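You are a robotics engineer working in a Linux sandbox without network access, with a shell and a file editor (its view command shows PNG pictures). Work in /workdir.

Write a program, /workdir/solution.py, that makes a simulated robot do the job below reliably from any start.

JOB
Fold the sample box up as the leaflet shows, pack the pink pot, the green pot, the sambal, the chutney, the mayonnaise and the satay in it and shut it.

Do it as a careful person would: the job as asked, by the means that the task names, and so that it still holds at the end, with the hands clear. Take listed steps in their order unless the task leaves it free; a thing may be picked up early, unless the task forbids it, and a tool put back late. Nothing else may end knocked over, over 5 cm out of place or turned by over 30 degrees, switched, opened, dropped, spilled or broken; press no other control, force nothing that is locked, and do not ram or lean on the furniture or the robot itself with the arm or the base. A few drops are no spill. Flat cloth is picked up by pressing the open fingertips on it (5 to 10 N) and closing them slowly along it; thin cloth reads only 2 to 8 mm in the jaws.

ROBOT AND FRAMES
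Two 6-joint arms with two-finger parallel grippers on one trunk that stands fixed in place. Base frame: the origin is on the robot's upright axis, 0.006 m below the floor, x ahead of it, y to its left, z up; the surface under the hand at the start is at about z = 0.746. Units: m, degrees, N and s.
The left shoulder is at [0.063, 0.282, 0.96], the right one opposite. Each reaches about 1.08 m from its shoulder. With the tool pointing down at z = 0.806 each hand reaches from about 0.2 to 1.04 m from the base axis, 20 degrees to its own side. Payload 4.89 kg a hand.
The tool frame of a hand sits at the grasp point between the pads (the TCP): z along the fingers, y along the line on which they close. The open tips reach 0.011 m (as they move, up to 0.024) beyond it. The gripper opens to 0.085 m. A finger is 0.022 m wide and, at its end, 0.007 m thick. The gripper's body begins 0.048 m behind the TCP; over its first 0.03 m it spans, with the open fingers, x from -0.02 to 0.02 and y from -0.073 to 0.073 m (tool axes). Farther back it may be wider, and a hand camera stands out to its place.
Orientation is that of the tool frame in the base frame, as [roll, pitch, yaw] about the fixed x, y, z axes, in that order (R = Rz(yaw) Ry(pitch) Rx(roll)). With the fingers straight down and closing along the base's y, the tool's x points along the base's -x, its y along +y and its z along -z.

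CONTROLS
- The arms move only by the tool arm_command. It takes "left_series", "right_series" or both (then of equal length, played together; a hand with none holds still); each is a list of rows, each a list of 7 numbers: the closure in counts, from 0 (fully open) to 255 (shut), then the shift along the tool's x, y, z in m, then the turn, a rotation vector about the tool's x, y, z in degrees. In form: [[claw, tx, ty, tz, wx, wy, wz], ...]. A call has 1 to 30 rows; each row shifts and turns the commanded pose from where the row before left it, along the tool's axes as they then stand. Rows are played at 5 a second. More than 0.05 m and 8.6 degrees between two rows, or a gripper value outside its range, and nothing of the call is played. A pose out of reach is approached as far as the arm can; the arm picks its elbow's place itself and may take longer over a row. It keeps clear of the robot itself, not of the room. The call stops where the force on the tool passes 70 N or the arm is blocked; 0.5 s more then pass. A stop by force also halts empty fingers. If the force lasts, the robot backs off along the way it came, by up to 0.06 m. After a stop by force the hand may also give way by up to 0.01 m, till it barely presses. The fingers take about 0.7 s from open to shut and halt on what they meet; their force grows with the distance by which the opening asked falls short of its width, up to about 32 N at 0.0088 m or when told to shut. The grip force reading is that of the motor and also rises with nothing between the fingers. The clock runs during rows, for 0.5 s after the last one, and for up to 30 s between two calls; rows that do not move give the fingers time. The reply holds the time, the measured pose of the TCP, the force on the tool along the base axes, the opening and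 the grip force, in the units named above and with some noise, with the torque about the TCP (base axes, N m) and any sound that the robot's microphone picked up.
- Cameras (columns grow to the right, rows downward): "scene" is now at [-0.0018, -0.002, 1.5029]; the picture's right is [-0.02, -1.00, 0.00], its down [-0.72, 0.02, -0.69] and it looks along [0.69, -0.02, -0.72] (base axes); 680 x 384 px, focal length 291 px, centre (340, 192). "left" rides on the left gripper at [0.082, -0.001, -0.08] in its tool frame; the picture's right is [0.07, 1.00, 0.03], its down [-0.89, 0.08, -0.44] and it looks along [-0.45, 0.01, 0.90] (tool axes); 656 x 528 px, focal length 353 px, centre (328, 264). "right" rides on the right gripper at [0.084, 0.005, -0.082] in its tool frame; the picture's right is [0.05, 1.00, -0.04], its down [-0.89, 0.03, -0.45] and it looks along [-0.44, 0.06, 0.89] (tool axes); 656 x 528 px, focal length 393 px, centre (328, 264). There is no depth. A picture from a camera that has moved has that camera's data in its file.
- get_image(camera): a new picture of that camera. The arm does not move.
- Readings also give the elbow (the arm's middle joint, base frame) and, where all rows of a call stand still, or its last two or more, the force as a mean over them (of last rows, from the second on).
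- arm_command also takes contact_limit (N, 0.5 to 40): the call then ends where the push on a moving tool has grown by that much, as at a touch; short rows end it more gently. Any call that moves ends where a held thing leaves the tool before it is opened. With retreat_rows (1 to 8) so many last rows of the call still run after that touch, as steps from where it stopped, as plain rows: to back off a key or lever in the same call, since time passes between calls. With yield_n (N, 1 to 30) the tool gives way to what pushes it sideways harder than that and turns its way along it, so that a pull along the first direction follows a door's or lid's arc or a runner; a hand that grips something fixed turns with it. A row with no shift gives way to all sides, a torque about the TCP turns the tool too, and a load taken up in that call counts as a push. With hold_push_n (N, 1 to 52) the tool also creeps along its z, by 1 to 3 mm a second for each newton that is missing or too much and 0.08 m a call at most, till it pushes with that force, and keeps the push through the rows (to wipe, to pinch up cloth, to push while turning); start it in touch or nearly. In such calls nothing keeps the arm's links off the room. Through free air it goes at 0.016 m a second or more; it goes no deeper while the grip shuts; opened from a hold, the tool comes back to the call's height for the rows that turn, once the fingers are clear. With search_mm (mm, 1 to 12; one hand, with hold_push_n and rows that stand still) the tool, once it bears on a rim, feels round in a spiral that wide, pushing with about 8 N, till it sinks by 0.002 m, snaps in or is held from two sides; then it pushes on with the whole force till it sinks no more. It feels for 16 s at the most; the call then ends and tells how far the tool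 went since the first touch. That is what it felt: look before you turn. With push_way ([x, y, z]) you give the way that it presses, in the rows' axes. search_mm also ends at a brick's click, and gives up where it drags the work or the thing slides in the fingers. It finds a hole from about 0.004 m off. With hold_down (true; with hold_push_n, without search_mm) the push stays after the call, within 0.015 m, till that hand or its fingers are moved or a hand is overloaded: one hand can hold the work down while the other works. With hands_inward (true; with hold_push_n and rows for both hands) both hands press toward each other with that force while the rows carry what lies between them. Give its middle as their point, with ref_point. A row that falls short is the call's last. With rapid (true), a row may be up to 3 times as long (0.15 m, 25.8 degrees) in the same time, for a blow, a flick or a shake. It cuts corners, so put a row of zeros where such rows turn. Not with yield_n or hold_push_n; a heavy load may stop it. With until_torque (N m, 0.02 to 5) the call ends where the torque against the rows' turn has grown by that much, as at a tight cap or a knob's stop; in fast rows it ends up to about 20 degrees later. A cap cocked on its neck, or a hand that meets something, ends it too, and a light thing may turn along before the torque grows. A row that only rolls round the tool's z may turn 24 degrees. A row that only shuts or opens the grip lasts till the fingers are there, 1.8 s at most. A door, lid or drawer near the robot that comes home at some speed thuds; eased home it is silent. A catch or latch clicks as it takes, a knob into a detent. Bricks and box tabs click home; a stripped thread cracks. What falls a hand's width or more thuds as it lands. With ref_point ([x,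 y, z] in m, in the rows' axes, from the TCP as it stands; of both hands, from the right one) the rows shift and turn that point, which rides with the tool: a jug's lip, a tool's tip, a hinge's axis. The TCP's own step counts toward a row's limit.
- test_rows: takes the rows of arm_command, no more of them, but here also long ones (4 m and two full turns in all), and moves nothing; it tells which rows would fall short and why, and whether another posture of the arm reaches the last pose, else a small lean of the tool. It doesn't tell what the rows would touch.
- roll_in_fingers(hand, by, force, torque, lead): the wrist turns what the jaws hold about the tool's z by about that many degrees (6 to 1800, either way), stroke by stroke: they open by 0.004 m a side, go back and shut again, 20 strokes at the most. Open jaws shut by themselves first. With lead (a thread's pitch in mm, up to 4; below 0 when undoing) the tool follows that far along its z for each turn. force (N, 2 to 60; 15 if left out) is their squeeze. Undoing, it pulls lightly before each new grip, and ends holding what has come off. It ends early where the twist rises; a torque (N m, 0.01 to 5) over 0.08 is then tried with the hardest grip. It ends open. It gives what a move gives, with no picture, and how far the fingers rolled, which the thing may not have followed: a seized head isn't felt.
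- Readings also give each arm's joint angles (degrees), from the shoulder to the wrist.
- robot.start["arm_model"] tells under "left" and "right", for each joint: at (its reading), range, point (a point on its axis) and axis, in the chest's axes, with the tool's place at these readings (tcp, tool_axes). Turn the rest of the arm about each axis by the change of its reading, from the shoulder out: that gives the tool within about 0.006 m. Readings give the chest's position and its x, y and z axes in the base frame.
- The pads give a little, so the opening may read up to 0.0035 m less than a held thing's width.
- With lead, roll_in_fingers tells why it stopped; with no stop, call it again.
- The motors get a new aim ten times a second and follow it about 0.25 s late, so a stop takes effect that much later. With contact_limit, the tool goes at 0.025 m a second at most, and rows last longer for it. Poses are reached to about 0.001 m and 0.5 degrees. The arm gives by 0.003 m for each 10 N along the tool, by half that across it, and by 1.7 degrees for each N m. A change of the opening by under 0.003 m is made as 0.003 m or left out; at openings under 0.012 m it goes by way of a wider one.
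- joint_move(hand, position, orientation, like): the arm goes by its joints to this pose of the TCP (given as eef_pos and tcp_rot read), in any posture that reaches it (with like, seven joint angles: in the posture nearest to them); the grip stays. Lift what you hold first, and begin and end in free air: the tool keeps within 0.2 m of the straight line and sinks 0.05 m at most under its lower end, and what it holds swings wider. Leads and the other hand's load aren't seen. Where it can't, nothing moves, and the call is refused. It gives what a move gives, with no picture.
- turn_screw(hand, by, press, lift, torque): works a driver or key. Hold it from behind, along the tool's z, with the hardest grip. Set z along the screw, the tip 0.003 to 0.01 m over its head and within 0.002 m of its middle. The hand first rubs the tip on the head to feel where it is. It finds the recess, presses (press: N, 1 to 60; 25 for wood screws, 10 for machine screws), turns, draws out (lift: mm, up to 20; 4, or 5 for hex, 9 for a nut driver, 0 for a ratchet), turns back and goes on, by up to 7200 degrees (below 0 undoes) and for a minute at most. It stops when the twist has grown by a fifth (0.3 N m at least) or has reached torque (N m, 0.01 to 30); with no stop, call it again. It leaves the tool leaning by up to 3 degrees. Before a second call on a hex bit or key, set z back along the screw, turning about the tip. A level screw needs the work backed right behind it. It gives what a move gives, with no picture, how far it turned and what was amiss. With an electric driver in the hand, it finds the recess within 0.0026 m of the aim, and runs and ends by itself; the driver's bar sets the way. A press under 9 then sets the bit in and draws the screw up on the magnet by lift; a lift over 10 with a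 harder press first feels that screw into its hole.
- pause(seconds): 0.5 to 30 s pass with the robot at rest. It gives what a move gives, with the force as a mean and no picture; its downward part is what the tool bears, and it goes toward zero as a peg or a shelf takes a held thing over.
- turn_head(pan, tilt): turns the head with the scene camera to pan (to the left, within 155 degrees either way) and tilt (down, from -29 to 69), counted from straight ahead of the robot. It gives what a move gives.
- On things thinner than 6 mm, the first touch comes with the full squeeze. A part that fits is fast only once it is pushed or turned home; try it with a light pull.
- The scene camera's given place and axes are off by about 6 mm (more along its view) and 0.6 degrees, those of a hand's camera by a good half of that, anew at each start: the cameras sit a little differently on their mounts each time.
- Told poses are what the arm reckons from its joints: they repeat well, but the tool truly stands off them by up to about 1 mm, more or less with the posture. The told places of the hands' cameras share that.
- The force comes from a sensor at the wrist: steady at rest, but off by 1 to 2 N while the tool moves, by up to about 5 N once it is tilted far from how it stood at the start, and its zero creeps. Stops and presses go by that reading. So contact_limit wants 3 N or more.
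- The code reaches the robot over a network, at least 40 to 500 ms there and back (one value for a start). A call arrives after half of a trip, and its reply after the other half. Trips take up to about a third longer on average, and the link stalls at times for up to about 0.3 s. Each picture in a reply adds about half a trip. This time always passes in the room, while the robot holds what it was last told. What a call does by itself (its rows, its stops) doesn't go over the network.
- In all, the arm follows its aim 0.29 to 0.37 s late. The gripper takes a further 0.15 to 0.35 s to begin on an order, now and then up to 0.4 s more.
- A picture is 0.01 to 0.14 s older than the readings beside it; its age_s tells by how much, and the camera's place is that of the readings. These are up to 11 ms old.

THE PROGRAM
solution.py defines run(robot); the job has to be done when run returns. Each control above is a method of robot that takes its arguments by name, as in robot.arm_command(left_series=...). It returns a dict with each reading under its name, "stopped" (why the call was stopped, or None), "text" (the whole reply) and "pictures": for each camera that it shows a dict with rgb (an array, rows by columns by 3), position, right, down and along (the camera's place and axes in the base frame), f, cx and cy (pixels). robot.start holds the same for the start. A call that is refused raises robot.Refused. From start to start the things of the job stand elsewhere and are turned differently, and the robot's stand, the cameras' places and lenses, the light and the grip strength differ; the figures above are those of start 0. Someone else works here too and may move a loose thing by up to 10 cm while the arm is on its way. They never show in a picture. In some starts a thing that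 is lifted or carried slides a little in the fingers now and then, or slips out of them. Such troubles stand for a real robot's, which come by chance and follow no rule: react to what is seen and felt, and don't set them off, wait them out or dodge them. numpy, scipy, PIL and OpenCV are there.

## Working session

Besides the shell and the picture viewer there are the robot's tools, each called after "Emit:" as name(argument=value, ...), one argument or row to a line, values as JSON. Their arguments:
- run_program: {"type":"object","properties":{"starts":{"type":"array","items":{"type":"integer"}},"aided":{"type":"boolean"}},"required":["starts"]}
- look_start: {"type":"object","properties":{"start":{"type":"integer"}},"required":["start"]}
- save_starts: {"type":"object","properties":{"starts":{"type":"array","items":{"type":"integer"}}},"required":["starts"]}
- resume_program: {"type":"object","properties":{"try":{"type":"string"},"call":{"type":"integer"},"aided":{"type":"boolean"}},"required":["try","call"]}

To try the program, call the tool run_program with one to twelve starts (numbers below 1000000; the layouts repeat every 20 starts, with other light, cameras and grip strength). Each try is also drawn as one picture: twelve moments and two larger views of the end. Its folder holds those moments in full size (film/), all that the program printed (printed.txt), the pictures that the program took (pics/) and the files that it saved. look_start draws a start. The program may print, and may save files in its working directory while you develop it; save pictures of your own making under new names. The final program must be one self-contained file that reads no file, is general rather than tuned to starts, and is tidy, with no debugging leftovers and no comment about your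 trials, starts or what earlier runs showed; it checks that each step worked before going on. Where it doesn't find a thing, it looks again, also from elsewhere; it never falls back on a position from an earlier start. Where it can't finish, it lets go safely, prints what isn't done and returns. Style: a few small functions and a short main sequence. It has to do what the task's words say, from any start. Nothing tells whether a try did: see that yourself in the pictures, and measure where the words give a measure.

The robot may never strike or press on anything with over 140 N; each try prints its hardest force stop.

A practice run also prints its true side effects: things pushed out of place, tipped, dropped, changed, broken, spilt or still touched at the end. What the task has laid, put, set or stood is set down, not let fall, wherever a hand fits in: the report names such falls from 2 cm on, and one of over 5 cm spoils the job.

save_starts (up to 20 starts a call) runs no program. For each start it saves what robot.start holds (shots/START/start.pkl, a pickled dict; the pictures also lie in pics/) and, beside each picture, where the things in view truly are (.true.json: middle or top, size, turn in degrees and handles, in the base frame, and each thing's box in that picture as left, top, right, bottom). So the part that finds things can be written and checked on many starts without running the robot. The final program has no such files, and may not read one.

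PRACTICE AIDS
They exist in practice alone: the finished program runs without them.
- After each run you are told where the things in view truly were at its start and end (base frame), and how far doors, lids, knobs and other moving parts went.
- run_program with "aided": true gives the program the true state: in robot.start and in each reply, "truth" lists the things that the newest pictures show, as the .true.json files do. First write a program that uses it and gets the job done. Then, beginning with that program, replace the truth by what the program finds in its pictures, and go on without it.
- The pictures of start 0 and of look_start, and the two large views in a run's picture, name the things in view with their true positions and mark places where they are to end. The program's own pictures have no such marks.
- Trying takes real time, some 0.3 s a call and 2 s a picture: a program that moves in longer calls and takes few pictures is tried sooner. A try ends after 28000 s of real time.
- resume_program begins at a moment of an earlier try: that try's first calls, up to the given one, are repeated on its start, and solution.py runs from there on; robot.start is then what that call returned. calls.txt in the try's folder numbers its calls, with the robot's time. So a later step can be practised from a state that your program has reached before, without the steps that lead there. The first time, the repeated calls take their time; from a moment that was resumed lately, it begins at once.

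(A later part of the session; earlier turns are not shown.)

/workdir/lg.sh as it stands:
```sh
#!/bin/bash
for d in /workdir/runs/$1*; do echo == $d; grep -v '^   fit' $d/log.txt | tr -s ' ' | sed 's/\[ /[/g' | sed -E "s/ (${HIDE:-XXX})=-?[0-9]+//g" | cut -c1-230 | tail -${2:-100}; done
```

```bash
cd /workdir; ./lg.sh 037 12
```

```text
== /workdir/runs/037_start13
129 == fold_in_a_front_ear e[0 -2 0]
133 pushed r[1 -145 3] w56.0 F[-2 -17 3] e[0 -1 0]
134 lifted r[1 -115 54] w54.5 F[0 -1 0] e[0 0 0] WT=16
138 front up 54 r[-8 -145 211] w58.8 F[-1 0 -1] e[0 0 0] FW=20
138 == crease_the_front_wall e[0 0 0]
141 roof r[0 -53 54] w0.0 F[-3 -10 11] e[0 0 0] FW=93 IW=16 LFE=107 RFE=109 WT=56
145 ratchet l[-100 25 17] w2.8 F[-2 1 0] e[1 2 0] FW=91 IW=14 LFE=97 LS=92 RS=83 WT=67
150 ratchet l[102 25 17] w2.8 F[-1 0 1] e[1 3 0] IW=12 LFE=90 LS=88 RFE=90 RS=92 WT=71
158 hold l[1 61 7] w0.0 F[-1 -1 42] e[0 0 0]
171 shut r[0 -79 16] w9.2 F[0 -1 -1] e[0 -1 0] IW=110 stopped in row 4 (right hand): the held thing left the tool; the commanded pose is now the measured one stopped in row 3 (right hand): the held thing left the tool; the command
176 seat l[76 -76 52] w0.0 F[-1 -1 2] e[-1 -2 0] FW=90 RS=88
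180 FAIL lock_the_front_wall: the front wall's tabs did not click home l[68 -71 180] w0.0 F[-1 -1 0] r[0 -79 109] w55.6 F[-1 -3 -2] e[-1 -2 0] left hand out of reach, approached as far as the arm can: row 1 (row 1: the arm would m
== /workdir/runs/037_start3
116 == fold_in_a_front_ear e[0 0 0]
120 pushed r[0 -143 4] w56.4 F[-1 -17 5] e[0 0 0]
121 lifted r[-1 -114 55] w54.0 F[-1 -1 1] e[0 1 -1] WT=17
125 front up 55 r[-10 -145 212] w61.2 F[-1 0 1] e[0 1 -1] FW=19
125 == crease_the_front_wall e[0 1 -1]
128 roof r[-1 -53 54] w0.0 F[-3 -11 14] e[0 1 -1] FW=93 IW=16 LFE=107 RFE=110 WT=58
132 ratchet l[-100 24 17] w2.9 F[2 1 -1] e[1 4 0] FW=91 IW=13 LFE=97 LS=91 RS=84 WT=71
137 ratchet l[101 26 18] w2.9 F[2 1 -1] e[1 5 0] IW=12 LFE=90 LS=90 RFE=90 RS=92 WT=74
145 hold l[0 60 8] w0.0 F[0 -1 39] e[0 0 0] IW=10
157 shut r[0 -78 17] w17.3 F[0 1 3] e[0 -4 0] FW=88 IW=83 WT=82 stopped in row 6 (right hand): the held thing left the tool; the commanded pose is now the measured one
162 seat l[75 -78 52] w0.0 F[1 -1 -2] e[0 -1 0] IW=102 LS=88 RS=88 WT=76
166 FAIL lock_the_front_wall: the front wall's tabs did not click home l[-121 261 314] w0.0 F[-1 0 -1] r[0 -79 110] w55.9 F[0 0 0] e[0 -1 0]
== /workdir/runs/037_start5
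117 == fold_in_a_front_ear e[0 -1 -1]
121 pushed r[1 -142 3] w56.2 F[0 -17 1] e[0 1 0]
122 lifted r[1 -116 57] w55.4 F[0 -6 4] e[0 2 0] FW=5 IW=15 WT=47
126 front up 54 r[-9 -146 214] w60.1 F[-1 0 0] e[0 1 0] FW=16
126 == crease_the_front_wall e[0 1 0]
129 roof r[0 -49 55] w0.0 F[-1 0 8] e[0 1 0] FW=80 IW=11 LFE=103 RFE=104 WT=76
133 ratchet l[-101 25 18] w2.7 F[0 2 -1] e[0 1 0] LFE=89 LS=92 RS=83 WT=81
138 ratchet l[101 26 18] w2.7 F[0 1 -1] e[0 1 0] IW=10 LS=86 RFE=89 RS=92 WT=83
146 hold l[0 61 7] w0.0 F[1 -2 40] e[0 -1 0] FW=78 WT=84
159 shut r[0 -79 17] w9.4 F[0 0 4] e[0 0 0] FW=90 IW=107 WT=73 stopped in row 3 (right hand): the held thing left the tool; the commanded pose is now the measured one stopped in row 3 (right hand): the held thing left the tool; th
164 seat l[74 -77 52] w0.0 F[0 1 -2] e[0 -1 0] IW=103 LS=88 RS=88 WT=76
168 FAIL lock_the_front_wall: the front wall's tabs did not click home l[-133 208 320] w0.0 F[0 -1 0] r[0 -79 110] w56.2 F[0 1 0] e[0 -1 0]
```

```bash
cd /workdir && cat src/10_motion.py src/20_see.py
```

```text
"""Fold the sample box, pack the six pots and shut the lid.

Lengths are in mm and angles in degrees. The box frame has its origin on the table under the
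middle of the box's floor, y toward the lid and z up.
"""
import re

import cv2
import numpy as np
from scipy import ndimage
from scipy.optimize import least_squares
from scipy.spatial.distance import cdist
from scipy.spatial.transform import Rotation

X, Y, Z = np.eye(3)
TABLE = 746  # rough height of the table, till it has been touched


class Failure(Exception):
    """A step did not work."""


def check(condition, trouble):
    if not condition:
        raise Failure(trouble)


def vec(*values):
    return np.array(values, float)


def sin(degrees):
    return np.sin(np.radians(degrees))


def cos(degrees):
    return np.cos(np.radians(degrees))


def turn(vector):
    return Rotation.from_rotvec(vector, degrees=True).as_matrix()


# ---------------------------------------------------------------- moving

def pose(tip, lean=(0, 0), spin=0, width=0):
    """A hand pose: the point between the fingertips, the way the wrist leans from upright,
    the spin about the fingers (0: camera toward -x, closing along y) and the opening."""
    return vec(*tip, *lean[:2], spin, width)


def tool_axes(p):
    return turn(vec(-p[4], p[3], 0)) @ turn(p[5] * Z) @ np.diag([-1, 1, -1])


def tip_reach(width):
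    """How far the fingertips stand beyond the TCP."""
    return 24.3 - 0.97 * (56.93 - np.sqrt(57.15 ** 2 - (width / 2 - 5) ** 2))


def pad_pose(tip, outward, lean, spin, width):
    """The pose that puts the tip of the pad on the outward side at this point."""
    p = pose(tip, lean, spin, width)
    across = tool_axes(p)[:, 1]
    p[:3] -= np.sign(across @ outward) * across * width / 2
    return p


class Frame:
    """A place and a turn on the table."""

    def __init__(self, origin, yaw):
        self.origin, self.yaw = vec(*origin), yaw

    def to_base(self, points):
        return self.origin + np.asarray(points) @ turn(self.yaw * Z).T

    def from_base(self, points):
        return (np.asarray(points) - self.origin) @ turn(self.yaw * Z)

    def place(self, p):
        return pose(self.to_base(p[:3]), turn(self.yaw * Z)[:2, :2] @ p[3:5], p[5] + self.yaw, p[6])


class Hand:
    """One arm with its gripper and camera."""

    def __init__(self, robot, name):
        self.robot, self.name, self.reply = robot, name, robot.start
        self.shoulder = 1000 * vec(*robot.start["arm_model"][name]["point"][0])
        self.mount, self.clicks, self.loaded = np.zeros(7), 0, False
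        self.aim = self.measured()

    def read(self, what):
        return np.array(self.reply[f"{self.name}_{what}"], float)

    def tcp(self):
        axes = Rotation.from_euler("xyz", self.read("tcp_rot"), degrees=True).as_matrix()
        return 1000 * self.read("eef_pos"), axes

    def width(self):
        return np.clip(1000 * self.read("width"), 0, 85)

    def measured(self):
        (tcp, axes), width = self.tcp(), self.width()
        way = -axes[:2, 2]
        lean = way / max(np.hypot(*way), 1e-9) * np.degrees(np.arccos(min(1, -axes[2, 2])))
        rest = turn(vec(lean[1], -lean[0], 0)) @ -axes[:, 0]
        spin = np.degrees(np.arctan2(rest[1], rest[0]))
        return pose(tcp + axes[:, 2] * tip_reach(width), lean, spin, width)

    def force(self):
        return np.linalg.norm(self.read("wrist_force"))

    def move(self, *poses, step=35, **options):
        """Goes through the poses (base frame) in rows of at most step mm."""
        path = [self.aim]
        for p in poses:
            change = p - path[-1]
            rows = max(1, np.linalg.norm(change[:3]) / step, np.linalg.norm(change[3:6]) / min(step, 7))
            path += list(np.linspace(path[-1], p, int(np.ceil(rows)) + 1)[1:])
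        path = path[1:]
        while path:
            part = path[:30]
            rows = [row_between(a, b) for a, b in zip([self.aim] + part, part)]
            self.reply = self.robot.arm_command(**{f"{self.name}_series": rows}, **options)
            self.aim, stopped = part[-1].copy(), self.reply["stopped"]
            self.clicks += "".join(re.findall("heard:.*", self.reply["text"])).count("click")
            if stopped or "out of reach" in self.reply["text"]:
                self.aim[:6] = self.measured()[:6]
                lost = "held thing" in str(stopped)
                if self.loaded or not lost:
                    self.loaded &= not lost
                    return False
                part = part[:max(1, int(re.search(r"row (\d+)", self.reply["text"])[1]) - 1)]
            path = path[len(part):]
        return True

    def must(self, *poses, **options):
        if not self.move(*poses, **options):
            raise Failure(f"the {self.name} hand did not get there: {self.reply['stopped'] or 'out of reach'}")

    def shift(self, by, **options):
        return self.move(self.aim + pose(by), **options)

    def grip(self, width, rows=4):
        """Sets the opening while the fingertips keep their height; returns the opening read."""
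        self.move(*[vec(*self.aim[:6], width)] * rows)
        return self.width()

    def wait(self, seconds):
        self.reply = self.robot.pause(seconds=seconds)

    def look(self):
        return View(self.robot.get_image(camera=self.name)["pictures"][self.name], self)


def row_between(a, b):
    axes_a, axes_b = tool_axes(a), tool_axes(b)
    shift = b[:3] - axes_b[:, 2] * tip_reach(b[6]) - a[:3] + axes_a[:, 2] * tip_reach(a[6])
    twist = Rotation.from_matrix(axes_a.T @ axes_b).as_rotvec(degrees=True)
    return [float(v) for v in (np.clip(255 - 3 * b[6], 0, 255), *(shift @ axes_a / 1000), *twist)]


def gaze(target, distance, lean=(0, 0), spin=0):
    """The pose from which the hand's camera has the target in the part of its view that the fingers leave free."""
    p = pose(target, lean, spin, 60)
    p[:3] -= tool_axes(p) @ vec(82 - distance * sin(16), 0, distance * cos(16) - 100)
    return p


# ---------------------------------------------------------------- seeing

class View:
    """A picture with its camera. A hand's camera is corrected by its mount: shift, turn and edge bias."""

    def __init__(self, picture, hand=None):
        self.rgb = np.asarray(picture["rgb"], np.float32)
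        self.told_place = 1000 * vec(*picture["position"])
        self.told_axes = np.column_stack([picture[k] for k in ("right", "down", "along")])
        self.focal, self.centre = picture["f"], vec(picture["cx"], picture["cy"]) - 0.5
        self.mount = hand.mount if hand else np.zeros(7)

    def place(self):
        return self.told_place + self.told_axes @ self.mount[:3]

    def project(self, points):
        local = (points - self.place()) @ self.told_axes @ turn(self.mount[3:6])
        return self.centre + self.focal * local[..., :2] / np.maximum(local[..., 2:], 1)

    def colours(self, pixels):
        """Colours at these pixels, NaN outside the picture."""
        at = np.moveaxis(pixels[..., ::-1], -1, 0)
        return np.stack([ndimage.map_coordinates(self.rgb[..., c], at, order=1, cval=np.nan) for c in range(3)], -1)

    def plan(self, middle, half, cell):
        """A level square around the middle as seen from straight above, and its points."""
        steps = np.arange(-half, half, cell)
        points = middle + steps[:, None, None] * X + steps[:, None] * Y
        return self.colours(self.project(points)), points


def warmth(rgb):
    """High on brown card and low on the grey table, whatever the light."""
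    return np.log((rgb[..., 0] + 8) / (rgb[..., 2] + 8))


def edge_points(z, *lines):
    """Points with outward normals along level, counter-clockwise lines of card edges and their mirror images."""
    edges = []
    for line in lines:
        for a, b in zip(line, line[1:]):
            a, length = vec(*a, z), np.linalg.norm(np.subtract(b, a))
            way = (vec(*b, z) - a) / length
            edges += [[*a + s * way, *np.cross(way, Z)] for s in np.arange(3, length - 2.9, 3)]
    return np.vstack([edges, np.multiply(edges, (-1, 1, 1, -1, 1, 1))])


FRONT_EDGES = edge_points(3, [(0, -173.3), (38, -173.3), (39.5, -176.5), (72, -176.5), (73.5, -173.3),
                              (96, -173.3), (98.7, -142)])
SIDE_EDGES = edge_points(3, [(105, -135.2), (133, -135.2), (143, -114), (143, -79), (144.7, -78), (144.7, 78),
                             (143, 79), (143, 108), (132.6, 128.3), (118, 128.3)])
WING_EDGES = edge_points(3, [(123, 149), (132.7, 170), (132.7, 257), (102, 269)])
LID_EDGES = np.vstack([WING_EDGES, edge_points(3, [(91, 283), (81, 312.1), (0, 312.1)])])
BLANK_EDGES = np.vstack([FRONT_EDGES, SIDE_EDGES, LID_EDGES])
RIM_SIDES = edge_points(45, [(102.6, -75), (102.6, 75)])
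RIM_EDGES = np.vstack([RIM_SIDES, edge_points(45, [(0, -83), (100, -83)])])
POT_HEIGHT, POT_RADIUS = 30, 26


def spot_box(view, edges, middle, half, yaws):
    """The rough frame in which these edges best match the borders of card around the middle."""
    cell, size = 4, 90
    rgb, points = view.plan(middle + edges[0, 2] * Z, half + cell * size, cell)
    slope = np.nan_to_num(np.stack(np.gradient(ndimage.gaussian_filter(warmth(rgb), 1.2, truncate=2)), -1))
    slope = np.float32(slope / np.sqrt((slope ** 2).sum(-1, keepdims=True) + 0.005))
    best = (-np.inf, None)
    for yaw in yaws:
        shape = np.zeros((2 * size + 1, 2 * size + 1, 2), np.float32)
        i, j, _ = np.rint(turn(yaw * Z) @ edges[:, :3].T / cell).astype(int) + size
        shape[i, j] = -(edges[:, 3:] @ turn(yaw * Z).T)[:, :2]
        score = cv2.matchTemplate(slope, shape, cv2.TM_CCORR) / (shape ** 2).sum()
        i, j = np.unravel_index(score.argmax(), score.shape)
        if score[i, j] > best[0]:
            best = score[i, j], Frame((*points[i + size, j + size, :2], middle[2]), yaw)
    return best[1]


def across_edges(view, points, along, outward):
    """The pixels of edge points and the unit steps in the picture that cross the edge outward."""
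    pixels = view.project(points)
    way = (view.project(points + along) - pixels)[..., ::-1] * (1, -1)
    way *= np.sign(((view.project(points + outward) - pixels) * way).sum(-1, keepdims=True))
    return pixels, way / np.maximum(np.linalg.norm(way, axis=-1, keepdims=True), 1e-9)


def find_edges(view, box, edges, reach):
    """Seeks the step from card to table within reach pixels of each edge point.
    Returns the points that were found, their pixels and the directions searched."""
    points, outward = box.to_base(edges[:, :3]), box.to_base(edges[:, 3:]) - box.origin
    pixels, way = across_edges(view, points, np.cross(Z, outward), outward)
    steps, each = np.arange(-reach - 5, reach + 5.1, 0.5), np.arange(len(edges))
    strip = pixels[:, None] + steps[:, None] * way[:, None]
    rgb = np.mean([view.colours(strip + s * way[:, None, ::-1] * (1, -1)) for s in (-1.5, 0, 1.5)], 0)
    good, rgb = np.isfinite(rgb).all((1, 2)), np.nan_to_num(rgb)
    smooth = ndimage.uniform_filter1d(rgb, 7, axis=1)
    drop = warmth(smooth[:, 4:-16]) - warmth(smooth[:, 16:-4])
    slope = -ndimage.gaussian_filter1d(rgb @ vec(1.3, 0, -1), 2, axis=1, order=1)
    at = (slope[:, 10:-10] * np.clip(drop, 0, 0.3)).argmax(1) + 10
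    low, top, high = (slope[each, at + k] for k in (-1, 0, 1))
    found = steps[at] + np.clip(0.25 * (high - low) / np.maximum(2 * top - low - high, 1e-6), -0.5, 0.5)
    good &= (drop[each, at - 10] > 0.2) & (top > 1)
    good &= ((view.place() - points) * outward).sum(1) < 20              # the cut face is out of sight
    good &= smooth[each, at + 6, 2] > 0.55 * smooth[each, at - 6, 2]     # table beyond it, not a black finger
    return edges[good], (pixels + found[:, None] * way)[good], way[good]


def misfit(views, box, found):
    return np.concatenate([((view.project(box.to_base(edges[:, :3])) - pixels) * way).sum(1) + view.mount[6]
                           for view, (edges, pixels, way) in zip(views, found)])


def fit_box(views, box, edges, calibrate=False):
    """Fits the box's frame, and if asked the camera's mount, to the edges. None if too few agree with it."""
    mount = views[0].mount[:7 * calibrate]

    def trial(x):
        mount[:] = x[3:]
        return Frame((*x[:2], box.origin[2]), x[2])

    x = prior = vec(*box.origin[:2], box.yaw, *mount)
    spread = vec(20, 20, 10, 3, 3, 3, 0.4, 0.4, 0.4, 1)[:len(x)]
    for reach in (16, 8, 4, 3):
        found = [find_edges(view, trial(x), edges, reach) for view in views]
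        x = least_squares(lambda x: np.r_[misfit(views, trial(x), found), (x - prior) / spread],
                          x, loss="cauchy", f_scale=reach / 5).x
    normals = np.vstack([f[0] for f in found])[abs(misfit(views, trial(x), found)) < 1.5, 3:5]
    support = (1 + (normals ** 2).sum(0) / len(views)) / (1 + (edges[:, 3:5] ** 2).sum(0))
    LOG("   fit", x, support)  #DEV
    return trial(x) if support.min() > 0.2 else None


def outline_match(view, box, lines, outward):
    """Which of these lines of points (box frame) is seen as the border of card against the table; else the first."""
    points = box.to_base(lines)
    pixels, way = across_edges(view, points, points[:, 1:2] - points[:, :1], box.to_base(outward) - box.origin)
    inside, outside = (np.array([view.colours(pixels + s * k * way) for k in (1, 2, 4)]) for s in (-1, 1))
    drop = np.nan_to_num(warmth(inside) - warmth(outside)).mean(0) * (outside[2, ..., 2] > 0.7 * inside[2, ..., 2])
    LOG("   fit outline", drop.mean(1).argmax(), drop.mean(1).max().round(2))  #DEV
    return np.maximum(drop.mean(1), 0.14).argmax()


def panel_angle(view, box, panel):
    """How far a panel that is hinged on a level crease stands up, by its free edge."""
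    along = np.outer(np.arange(*panel.span, 2), abs(np.cross(Z, panel.outward)))
    return outline_match(view, box, [panel.point(a, panel.length) + along for a in range(116)], panel.outward)


def ear_angle(view, box, panel, end):
    """How far an ear of a standing side is folded in, by the dark flutes in its top edge."""
    grey = np.log(view.rgb.mean(-1) + 20)
    flutes = ndimage.gaussian_filter(ndimage.grey_closing(grey, 7) - grey, 1)
    angles, scores = np.arange(0, 111, 2), []
    for lean in range(58, 93):
        inward = cos(lean) * Z - sin(lean) * panel.outward
        corner = panel.point(lean, 41.5) * (1, 0, 1) + 78.3 * end * Y + 1.5 * inward
        ways = np.outer(cos(angles), end * Y) + np.outer(sin(angles), inward)
        pixels = view.project(box.to_base(corner + ways[:, None] * np.arange(8, 32)[:, None]))
        scores.append(np.sqrt(ndimage.map_coordinates(flutes, [pixels[..., 1], pixels[..., 0]], order=1)).mean(1))
    LOG('   fit ear', np.max(scores).round(2))  #DEV
    return angles[np.max(scores, 0, initial=0.3).argmax()]


def slopes(image, blur, faint):
    """The image's gradient, cut to length 1 where it is well over faint."""
    slope = np.nan_to_num(np.stack(np.gradient(ndimage.gaussian_filter(image, blur, truncate=2)), -1))
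    return np.float32(slope / np.sqrt((slope ** 2).sum(-1, keepdims=True) + faint ** 2))


def find_pots(view, middle, half, cell=1.5):
    """Middles of the pots' lids, best first: each shows a white disc, the label or the whole lid."""
    size = int(30 / cell)
    rgb, points = view.plan(middle + POT_HEIGHT * Z, half + 30, cell)
    slope = slopes(np.log(rgb.min(-1) + 10), 1, 0.02 * cell)
    offsets = np.moveaxis(np.mgrid[-size:size + 1, -size:size + 1], 0, -1) * cell
    distance = np.linalg.norm(offsets, axis=-1, keepdims=True) + 1e-6
    rings = [np.exp(-((distance - radius) / cell) ** 2) for radius in np.arange(15, 27.1, cell / 2)]
    score = np.max([cv2.matchTemplate(slope, np.float32(-offsets / distance * ring / ring.sum()), cv2.TM_CCORR)
                    for ring in rings], 0)
    peaks = (score == ndimage.maximum_filter(score, 2 * size)) & (score > 0.88)
    return points[size:-size, size:-size][peaks][np.argsort(-score[peaks])]


def find_leaflet(view, table):
    """The frame of the leaflet's foot, a long straight step from table to white; x points away from the robot."""
    cell, size = 4, 53
    rgb, points = view.plan(vec(850, 200, table), 420, cell)
    slope, best = slopes(np.log(rgb.min(-1) + 10), 1.5, 0.04), (0.4, None)
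    for yaw in range(-30, 31):
        shape = np.zeros((2 * size + 1, 2 * size + 1, 2), np.float32)
        i, j, _ = np.rint(np.outer(turn(yaw * Z)[:, 1], np.arange(-52, 53))).astype(int) + size
        shape[i, j] = cos(yaw), sin(yaw)
        score = cv2.matchTemplate(slope, shape, cv2.TM_CCORR) / (shape ** 2).sum()
        i, j = np.unravel_index(score.argmax(), score.shape)
        if score[i, j] > best[0]:
            best = score[i, j], Frame(points[i + size, j + size], yaw)
    return best[1]
```

```bash
cd /workdir && cat src/30_fold.py
```

```text
# ---------------------------------------------------------------- the two hands at the box

class Bench:
    """The two hands and what is known of the things between them."""

    def __init__(self, robot):
        self.robot, self.left, self.right = robot, Hand(robot, "left"), Hand(robot, "right")
        self.box = self.leaflet = self.sides = None
        self.edges, self.head_error, self.packed = BLANK_EDGES, np.zeros(3), 0

    def go(self, hand, *poses, **options):
        """Moves through poses given in the box frame."""
        hand.must(*map(self.box.place, poses), **options)

    def rise(self, hand, height):
        climb = (self.box.origin[2] if self.box else TABLE) + height - hand.aim[2]
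        if climb > 1:
            hand.shift(climb * Z, step=20)

    def come_down(self, hand, p, height=90):
        """Goes to a pose in the box frame from straight above it, without bearing on anything."""
        self.rise(hand, height)
        self.go(hand, *[vec(*p[:2], max(z, p[2]), *p[3:]) for z in (height, 70, 70)])
        self.go(hand, p, step=5, contact_limit=12)

    def park(self, *hands):
        """Takes hands up and out of the other's way and the head's view."""
        for hand in hands:
            self.rise(hand, 160)
            home = pose((430, hand.shoulder[1], 1050))
            if not np.allclose(hand.aim, home):
                hand.move(home)

    def survey(self):
        """The view from the head, set right by where the hand's camera found the blank."""
        self.park(self.left, self.right)
        view = View(self.robot.get_image(camera="scene")["pictures"]["scene"])
        view.told_place += self.head_error
        return view

    def follow(self, hand, y, distance=370, lean=None):
        """Looks where the box lies now, at this part of its length."""
        lean = lean or ((8, 0) if hand is self.left else (0, -12))
        self.rise(hand, 110)
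        for farther in (0, 70, 0, 140):
            self.go(hand, gaze((0, y, 0), distance + farther, lean))
            view, last = hand.look(), self.box
            box = fit_box([view], last, self.edges)
            if not box or np.linalg.norm(box.origin - last.origin) > 12:
                rough = spot_box(view, self.edges, last.origin, 140, last.yaw + np.arange(-44, 45, 2))
                box = fit_box([view], rough, self.edges)
            self.box = box or last
            if box and np.linalg.norm(box.origin - last.origin) < 25:
                return view
        raise Failure("the box is lost from sight")

    def watch(self):
        """Looks at the folded box with the left hand, from where it is not in the right one's way."""
        return self.follow(self.left, 0, 480, (0, 32))

    def is_at(self, hand, p):
        return np.linalg.norm(self.box.place(p)[:3] - (*hand.measured()[:2], hand.aim[2])) < 8

    def press(self, hand, p):
        """Presses down and eases off the sideways push that the arm's give adds."""
        self.come_down(hand, p + pose(22 * Z))
        self.go(hand, p, step=4)
        hand.shift(hand.read("wrist_force") * (0.4, 0.4, 0), step=3)
        REP("hold", hand)  #DEV

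    def hold(self, hand, p, y):
        """Presses the box to the table with one hand, then looks at it with the other."""
        other = self.left if hand is self.right else self.right
        if not self.is_at(hand, p):
            self.park(other)
            self.press(hand, p)
            self.follow(other, y)
            check(self.is_at(hand, p), "the box moved under the hand")

    def let_go(self):
        """Sets down what is carried, opens what is pinched and takes both hands away."""
        for hand in (self.left, self.right):
            if hand.loaded:
                hand.shift(-70 * Z, step=4, contact_limit=4)
            hand.loaded = False
            if hand.width() > hand.aim[6] + 1.5:
                hand.grip(min(85, hand.width() + 14))
            self.park(hand)


def pressing(y, lean):
    """Shut fingers that press on flat card on the box's middle line, with the camera on their low side."""
    return pose((0, y, -8), lean, np.degrees(np.arctan2(-lean[1], -lean[0])))


def make_room(frame, outline, leaflet, pots, gap):
    """Shifts a frame away from the leaflet and to the left of the pots till the outline clears them."""
    away, left = leaflet.to_base([-X, Y]) - leaflet.origin
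    middle, half = (outline.max(0) + outline.min(0)) / 2, np.ptp(outline, axis=0) / 2 + POT_RADIUS + gap
    while True:
        if leaflet.from_base(frame.to_base(outline))[:, 0].max() > -10 - gap:
            frame.origin += 3 * away
        elif (abs(frame.from_base(pots) - middle) < half)[:, :2].all(1).any():
            frame.origin += 3 * left
        else:
            return frame


def slide_box(bench, hand, grip, outline, gap):
    """Pinches a wall and slides the box by it to where both hands reach all round it."""
    pots = pots_on_table(bench)
    bench.follow(hand, 60)
    bench.come_down(hand, grip)
    check(hand.grip(0, 7) > 1.5, "the fingers missed the wall")
    start, outline = bench.box, outline[:, :3]
    goal = make_room(Frame((585, 110, start.origin[2]), 4), outline, bench.leaflet, pots, gap)
    frames = [make_room(Frame(start.origin + s * (goal.origin - start.origin), start.yaw + s * (goal.yaw - start.yaw)),
                        outline, bench.leaflet, pots, 15) for s in np.linspace(0, 1, 13)]
    hand.move(*[frame.place(vec(*grip[:6], 0)) for frame in frames], step=6)
    bench.box = min(frames, key=lambda frame: np.linalg.norm((frame.place(grip) - hand.aim)[:6]))
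    REP("carried %s" % goal.origin, hand)  #DEV
    hand.grip(50)
    bench.follow(hand, 60)
    check(np.linalg.norm(bench.box.origin - goal.origin) < 15 and abs(bench.box.yaw - goal.yaw) < 4,
          "the box did not follow the hand")


# ---------------------------------------------------------------- folding

class Panel:
    """A panel that lies flat at first: a point of its crease, the way to its free edge, how far that is
    and how far it runs to both sides."""

    def __init__(self, crease, outward, length, span):
        self.crease, self.outward, self.length, self.span = vec(*crease, 0), outward, length, span

    def point(self, angle, radius):
        """A point of its outer face when it is folded up by this angle."""
        return self.crease + (radius * cos(angle) + 1.5 * sin(angle)) * self.outward \
            + (1.5 + radius * sin(angle) - 1.5 * cos(angle)) * Z

    def pad(self, out, height, lean):
        """The open hand astride the free edge, with its outer pad so far out from the crease and so high."""
        return self.pad_at(self.crease + out * self.outward + height * Z, lean)

    def pad_at(self, point, lean):
        return pad_pose(point, self.outward, lean * self.outward, -90 * abs(self.outward[0]), 55)


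SIDES = [Panel((101.5 * s, 20), s * X, 43.2, (-95, 55)) for s in (-1, 1)]
WINGS = [Panel((97.3 * s, 218), s * X, 35.4, (-45, 38)) for s in (-1, 1)]
FLAP = Panel((0, 277.8), Y, 34.3, (-75, 75))
FRONT = Panel((0, -81.5), -Y, 91.8, (-36, 36))
ROLL = Panel((0, -115), -Y, 58.3, (-36, 36))


def prise(bench, hand, panel, force):
    """Lifts a flat panel by the friction of a pad on its cut edge, so far that it stays off the table."""
    edge, push = panel.length, 8
    bench.come_down(hand, panel.pad(edge + 6, 8, 7))
    bench.go(hand, panel.pad(edge + 6, -1, 7), panel.pad(edge - push, -1, 7), step=3)
    push += np.clip((force - hand.read("wrist_force") @ turn(bench.box.yaw * Z) @ panel.outward) / 1.5, 0, 6)
    bench.go(hand, panel.pad(edge - push, -1, 7), step=3)
    REP(" pushed", hand)  #DEV
    arc = [panel.pad(edge * cos(a) - push - a / 20, edge * sin(a) - 1, 7 + a / 4) for a in range(4, 53, 4)]
    bench.go(hand, *arc, step=4)
    REP(" lifted", hand)  #DEV
    bench.go(hand, panel.pad(edge + 6, 0.7 * edge, 20), panel.pad(edge + 6, 2, 20), step=8)


def overfold(bench, hand, panel, over):
    """Goes under a raised panel and pushes it over to this angle, from which it springs back."""
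    edge, radius = panel.length, panel.length - 10
    under = [panel.pad(edge - 4, 2, 20), panel.pad(0.8 * edge, 0.29 * edge, 20), panel.pad_at(panel.point(35, radius), 20)]
    arc = [panel.pad_at(panel.point(a, radius), np.clip(42 - 0.4 * a, 8, 20)) for a in np.linspace(50, over, 9)]
    bench.go(hand, *under, *arc, step=5)
    hand.wait(8)
    REP(" over %d" % over, hand)  #DEV
    bench.go(hand, *arc[::-1], step=7)


def fold_up(bench, panel, over, least):
    """Folds a panel with the left hand, harder each time, till it rests at the least angle or more."""
    for force in (15, 18, 21):
        prise(bench, bench.left, panel, force)
        overfold(bench, bench.left, panel, over)
        view = bench.follow(bench.left, np.clip(panel.crease[1] - 25, 50, 240))
        angle = panel_angle(view, bench.box, panel)
        REP("seen at %d" % angle)  #DEV
        if angle >= least:
            return
        if angle > 55:
            over = min(over + (least + 4 - angle) / 0.6, 175)
    raise Failure("the card does not stay up")


def fold_ear(bench, hand, panel, end):
    """Sweeps an ear of a standing side inward with the shut fingers, so far that it stays there."""
    def behind(angle):
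        along = cos(angle) * end * Y - sin(angle) * panel.outward
        back = sin(angle) * end * Y + cos(angle) * panel.outward
        point = 105 * panel.outward + vec(0, 78 * end, 20) + 35 * along + (1.5 + abs(back) @ (12, 11, 0)) * back
        return pose(point, 8 * end * Y, -90 * end)

    bench.come_down(hand, behind(-18))
    bench.go(hand, *map(behind, np.linspace(0, 145, 11)), step=8)
    hand.wait(4)
    bench.go(hand, *map(behind, np.linspace(145, 55, 6)), step=12)
    view = bench.follow(hand, 10 + 50 * end)
    REP("ear seen at %d" % ear_angle(view, bench.box, panel, end))  #DEV
    check(ear_angle(view, bench.box, panel, end) > 62, "the ear does not stay folded in")


def lid_point(wall, lid, along, out=1.5):
    """A point so far along the lid and out from it, with the back wall and the lid folded by these angles."""
    angle = wall + lid
    return vec(0, 81.5 + 43 * cos(wall) + along * cos(angle) + out * sin(angle),
               1.5 + 43 * sin(wall) + along * sin(angle) - out * cos(angle))


def behind_lid(wall, lid, along, lean=30):
    """The shut fingers against the lid's outside: with their tips, or with their flank under its edge."""
    p = pose(lid_point(wall, lid, along), lean * Y, -90)
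    if wall + lid < 90 - lean:
        p[:3] = lid_point(wall, lid, 154.5) + (154.5 - along) * tool_axes(p)[:, 2]
    return p + pose(11 * tool_axes(p)[:, 0])


def on_front_wall(lean, height=-7):
    """The shut fingers on the front wall's top, with their flank flush with its inside."""
    return pose((0, -83 + 2.5 * cos(lean), 46 + 2.5 * sin(lean) + height), -lean * Y, 90)


def push_lid_up(bench):
    """Goes under the lid's edge with the left hand and stands the back wall up; returns the way it took."""
    arc = [behind_lid(wall, 0, np.interp(wall, (45, 90), (138, -5)), np.interp(wall, (20, 50), (30, 45)))
           for wall in np.linspace(8, 90, 18)]
    arc.insert(0, arc[0] + pose(25 * Y))
    bench.come_down(bench.left, arc[0], 220)
    for i in range(0, 19, 4): bench.go(bench.left, *arc[i:i + 4], step=16); REP("raising", bench.left)  #DEV
    return arc  #DEV
    bench.go(bench.left, *arc, step=14)
    return arc


# ---------------------------------------------------------------- packing

SLOTS = np.array([(x, y, 3 + POT_HEIGHT) for x, y in ((60, 34), (0, 34), (60, -32), (-60, 34), (0, -32), (-60, -32))])
OPEN_HAND = np.array([(i * x, j * y, -up) for i in (-1, 0, 1) for j in (-1, 1)
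                      for x, y, up in ((11, 40, 0), (11, 47, 18), (11, 47, 33), (15, 58, 55), (20, 68, 80), (35, 45, 120))])


def pots_on_table(bench):
    return find_pots(bench.survey(), vec(700, -50, bench.box.origin[2]), 450)


def round_pot(top, lean, spin, width):
    """The fingers on both sides of a pot's lid. They lean toward the camera, which lets the arm reach farther."""
    p = pose(top - 2 * Z, -lean * vec(cos(spin), sin(spin)), spin, width)
    return p + pose(14 * tool_axes(p)[:, 2])


def best_grasp(bench, pot, others):
    """The lean and spin within reach that keep the open hand clearest of other pots, the box and the leaflet."""
    leaflet = bench.leaflet.to_base([(0.57 * z, y, z) for z in range(0, 150, 10) for y in range(-210, 211, 10)])
    walls = np.vstack([leaflet, bench.box.to_base(RIM_EDGES[:, :3])])

    def merit(grasp):
        p = round_pot(pot, *grasp, 66)
        hand, wrist = p[:3] + OPEN_HAND @ tool_axes(p).T, p[:3] - 235 * tool_axes(p)[:, 2]
        room = min(cdist(hand, walls).min(), cdist(hand, others).min(initial=99) - POT_RADIUS, 18)
        stretch = max(0, np.linalg.norm((wrist - bench.right.shoulder)[:2]) - 900)
        return room - stretch - 0.3 * grasp[0] - 0.02 * abs(grasp[1] - 45)

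    return max(((lean, spin) for lean in range(0, 36, 7) for spin in range(-45, 135, 15)), key=merit)


def next_pot(bench):
    """A pot that is not yet set in its place: one that fell in the box, else the farthest on the table."""
    def loose(pots):
        return pots[cdist(bench.box.from_base(pots), SLOTS[:bench.packed]).min(1, initial=99) > 25]

    pots = loose(pots_in_box(bench))
    if not len(pots):
        pots = loose(pots_on_table(bench))
    for x, y in ((500, -100), (800, -100), (800, -330), (500, -330), (450, 120), (760, 120)):
        if not len(pots):
            spot = vec(x, y, bench.box.origin[2])
            bench.right.move(gaze(spot, 380, (0, -10)))
            pots = loose(find_pots(bench.right.look(), spot, 250))
    check(len(pots), "a pot is nowhere to be seen")
    return max(pots, key=lambda pot: np.linalg.norm(pot - bench.right.shoulder))


def pots_in_box(bench):
    pots = find_pots(bench.watch(), bench.box.origin + 3 * Z, 110)
    return pots[(abs(bench.box.from_base(pots)[:, :2]) < (90, 70)).all(1)]


def pick_up(bench, pot):
    """Closes in on a pot till it is seen between the fingers, then grips it lightly. Returns the lean."""
    hand, floor = bench.right, pot[2] - POT_HEIGHT
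    for _ in range(3):
        bench.rise(hand, 110)
        hand.move(gaze(pot, 290, (-12, -8), 30))
        pots = find_pots(hand.look(), vec(*pot[:2], floor), 160)
        pots = pots[cdist(bench.box.from_base(pots), SLOTS[:bench.packed]).min(1, initial=99) > 25]
        check(len(pots), "a pot is gone from its place")
        pots = pots[np.argsort(np.linalg.norm(pots - pot, axis=1))]
        pot, grasp = pots[0], best_grasp(bench, pots[0], pots[1:])
        hand.must(round_pot(pot + 100 * Z, *grasp, 66), round_pot(pot + 45 * Z, *grasp, 66))
        near = find_pots(hand.look(), vec(*pot[:2], floor), 12)
        REP("hover %s %s %s" % (grasp, pot, near - pot), hand)  #DEV
        if len(near):
            break
    check(len(near), "a pot is not under the hand")
    hand.must(round_pot(near[0] + 25 * Z, *grasp, 66), round_pot(near[0], *grasp, 66), step=5, contact_limit=6)
    for width in np.arange(51, 36, -3.2):
        hand.loaded = hand.grip(width) > width + 0.5 and hand.read("grip_force") > 14
        if hand.loaded:
            REP(" grip %d %.1f" % (width, hand.read("grip_force")), hand)  #DEV
            return grasp[0]
    raise Failure("the fingers missed a pot")


def set_in_box(bench, lean):
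    """Carries the pot just over the box's wall and lowers it till the floor bears it."""
    hand = bench.right
    bench.watch()
    place = round_pot(SLOTS[bench.packed], lean, 45, hand.aim[6])
    above = bench.box.place(place + pose(52 * Z))
    hand.must(vec(*hand.aim[:2], above[2], *hand.aim[3:]), step=10)
    hand.must(above, step=18)
    hand.move(bench.box.place(place - pose(3 * Z)), step=4, contact_limit=4)
    REP("down", hand)  #DEV
    check(hand.loaded and above[2] - hand.aim[2] > 36, "a pot did not get down to the box's floor")
    hand.loaded = False
    hand.grip(hand.width() + 9)
    bench.packed += 1
    bench.park(hand)
```

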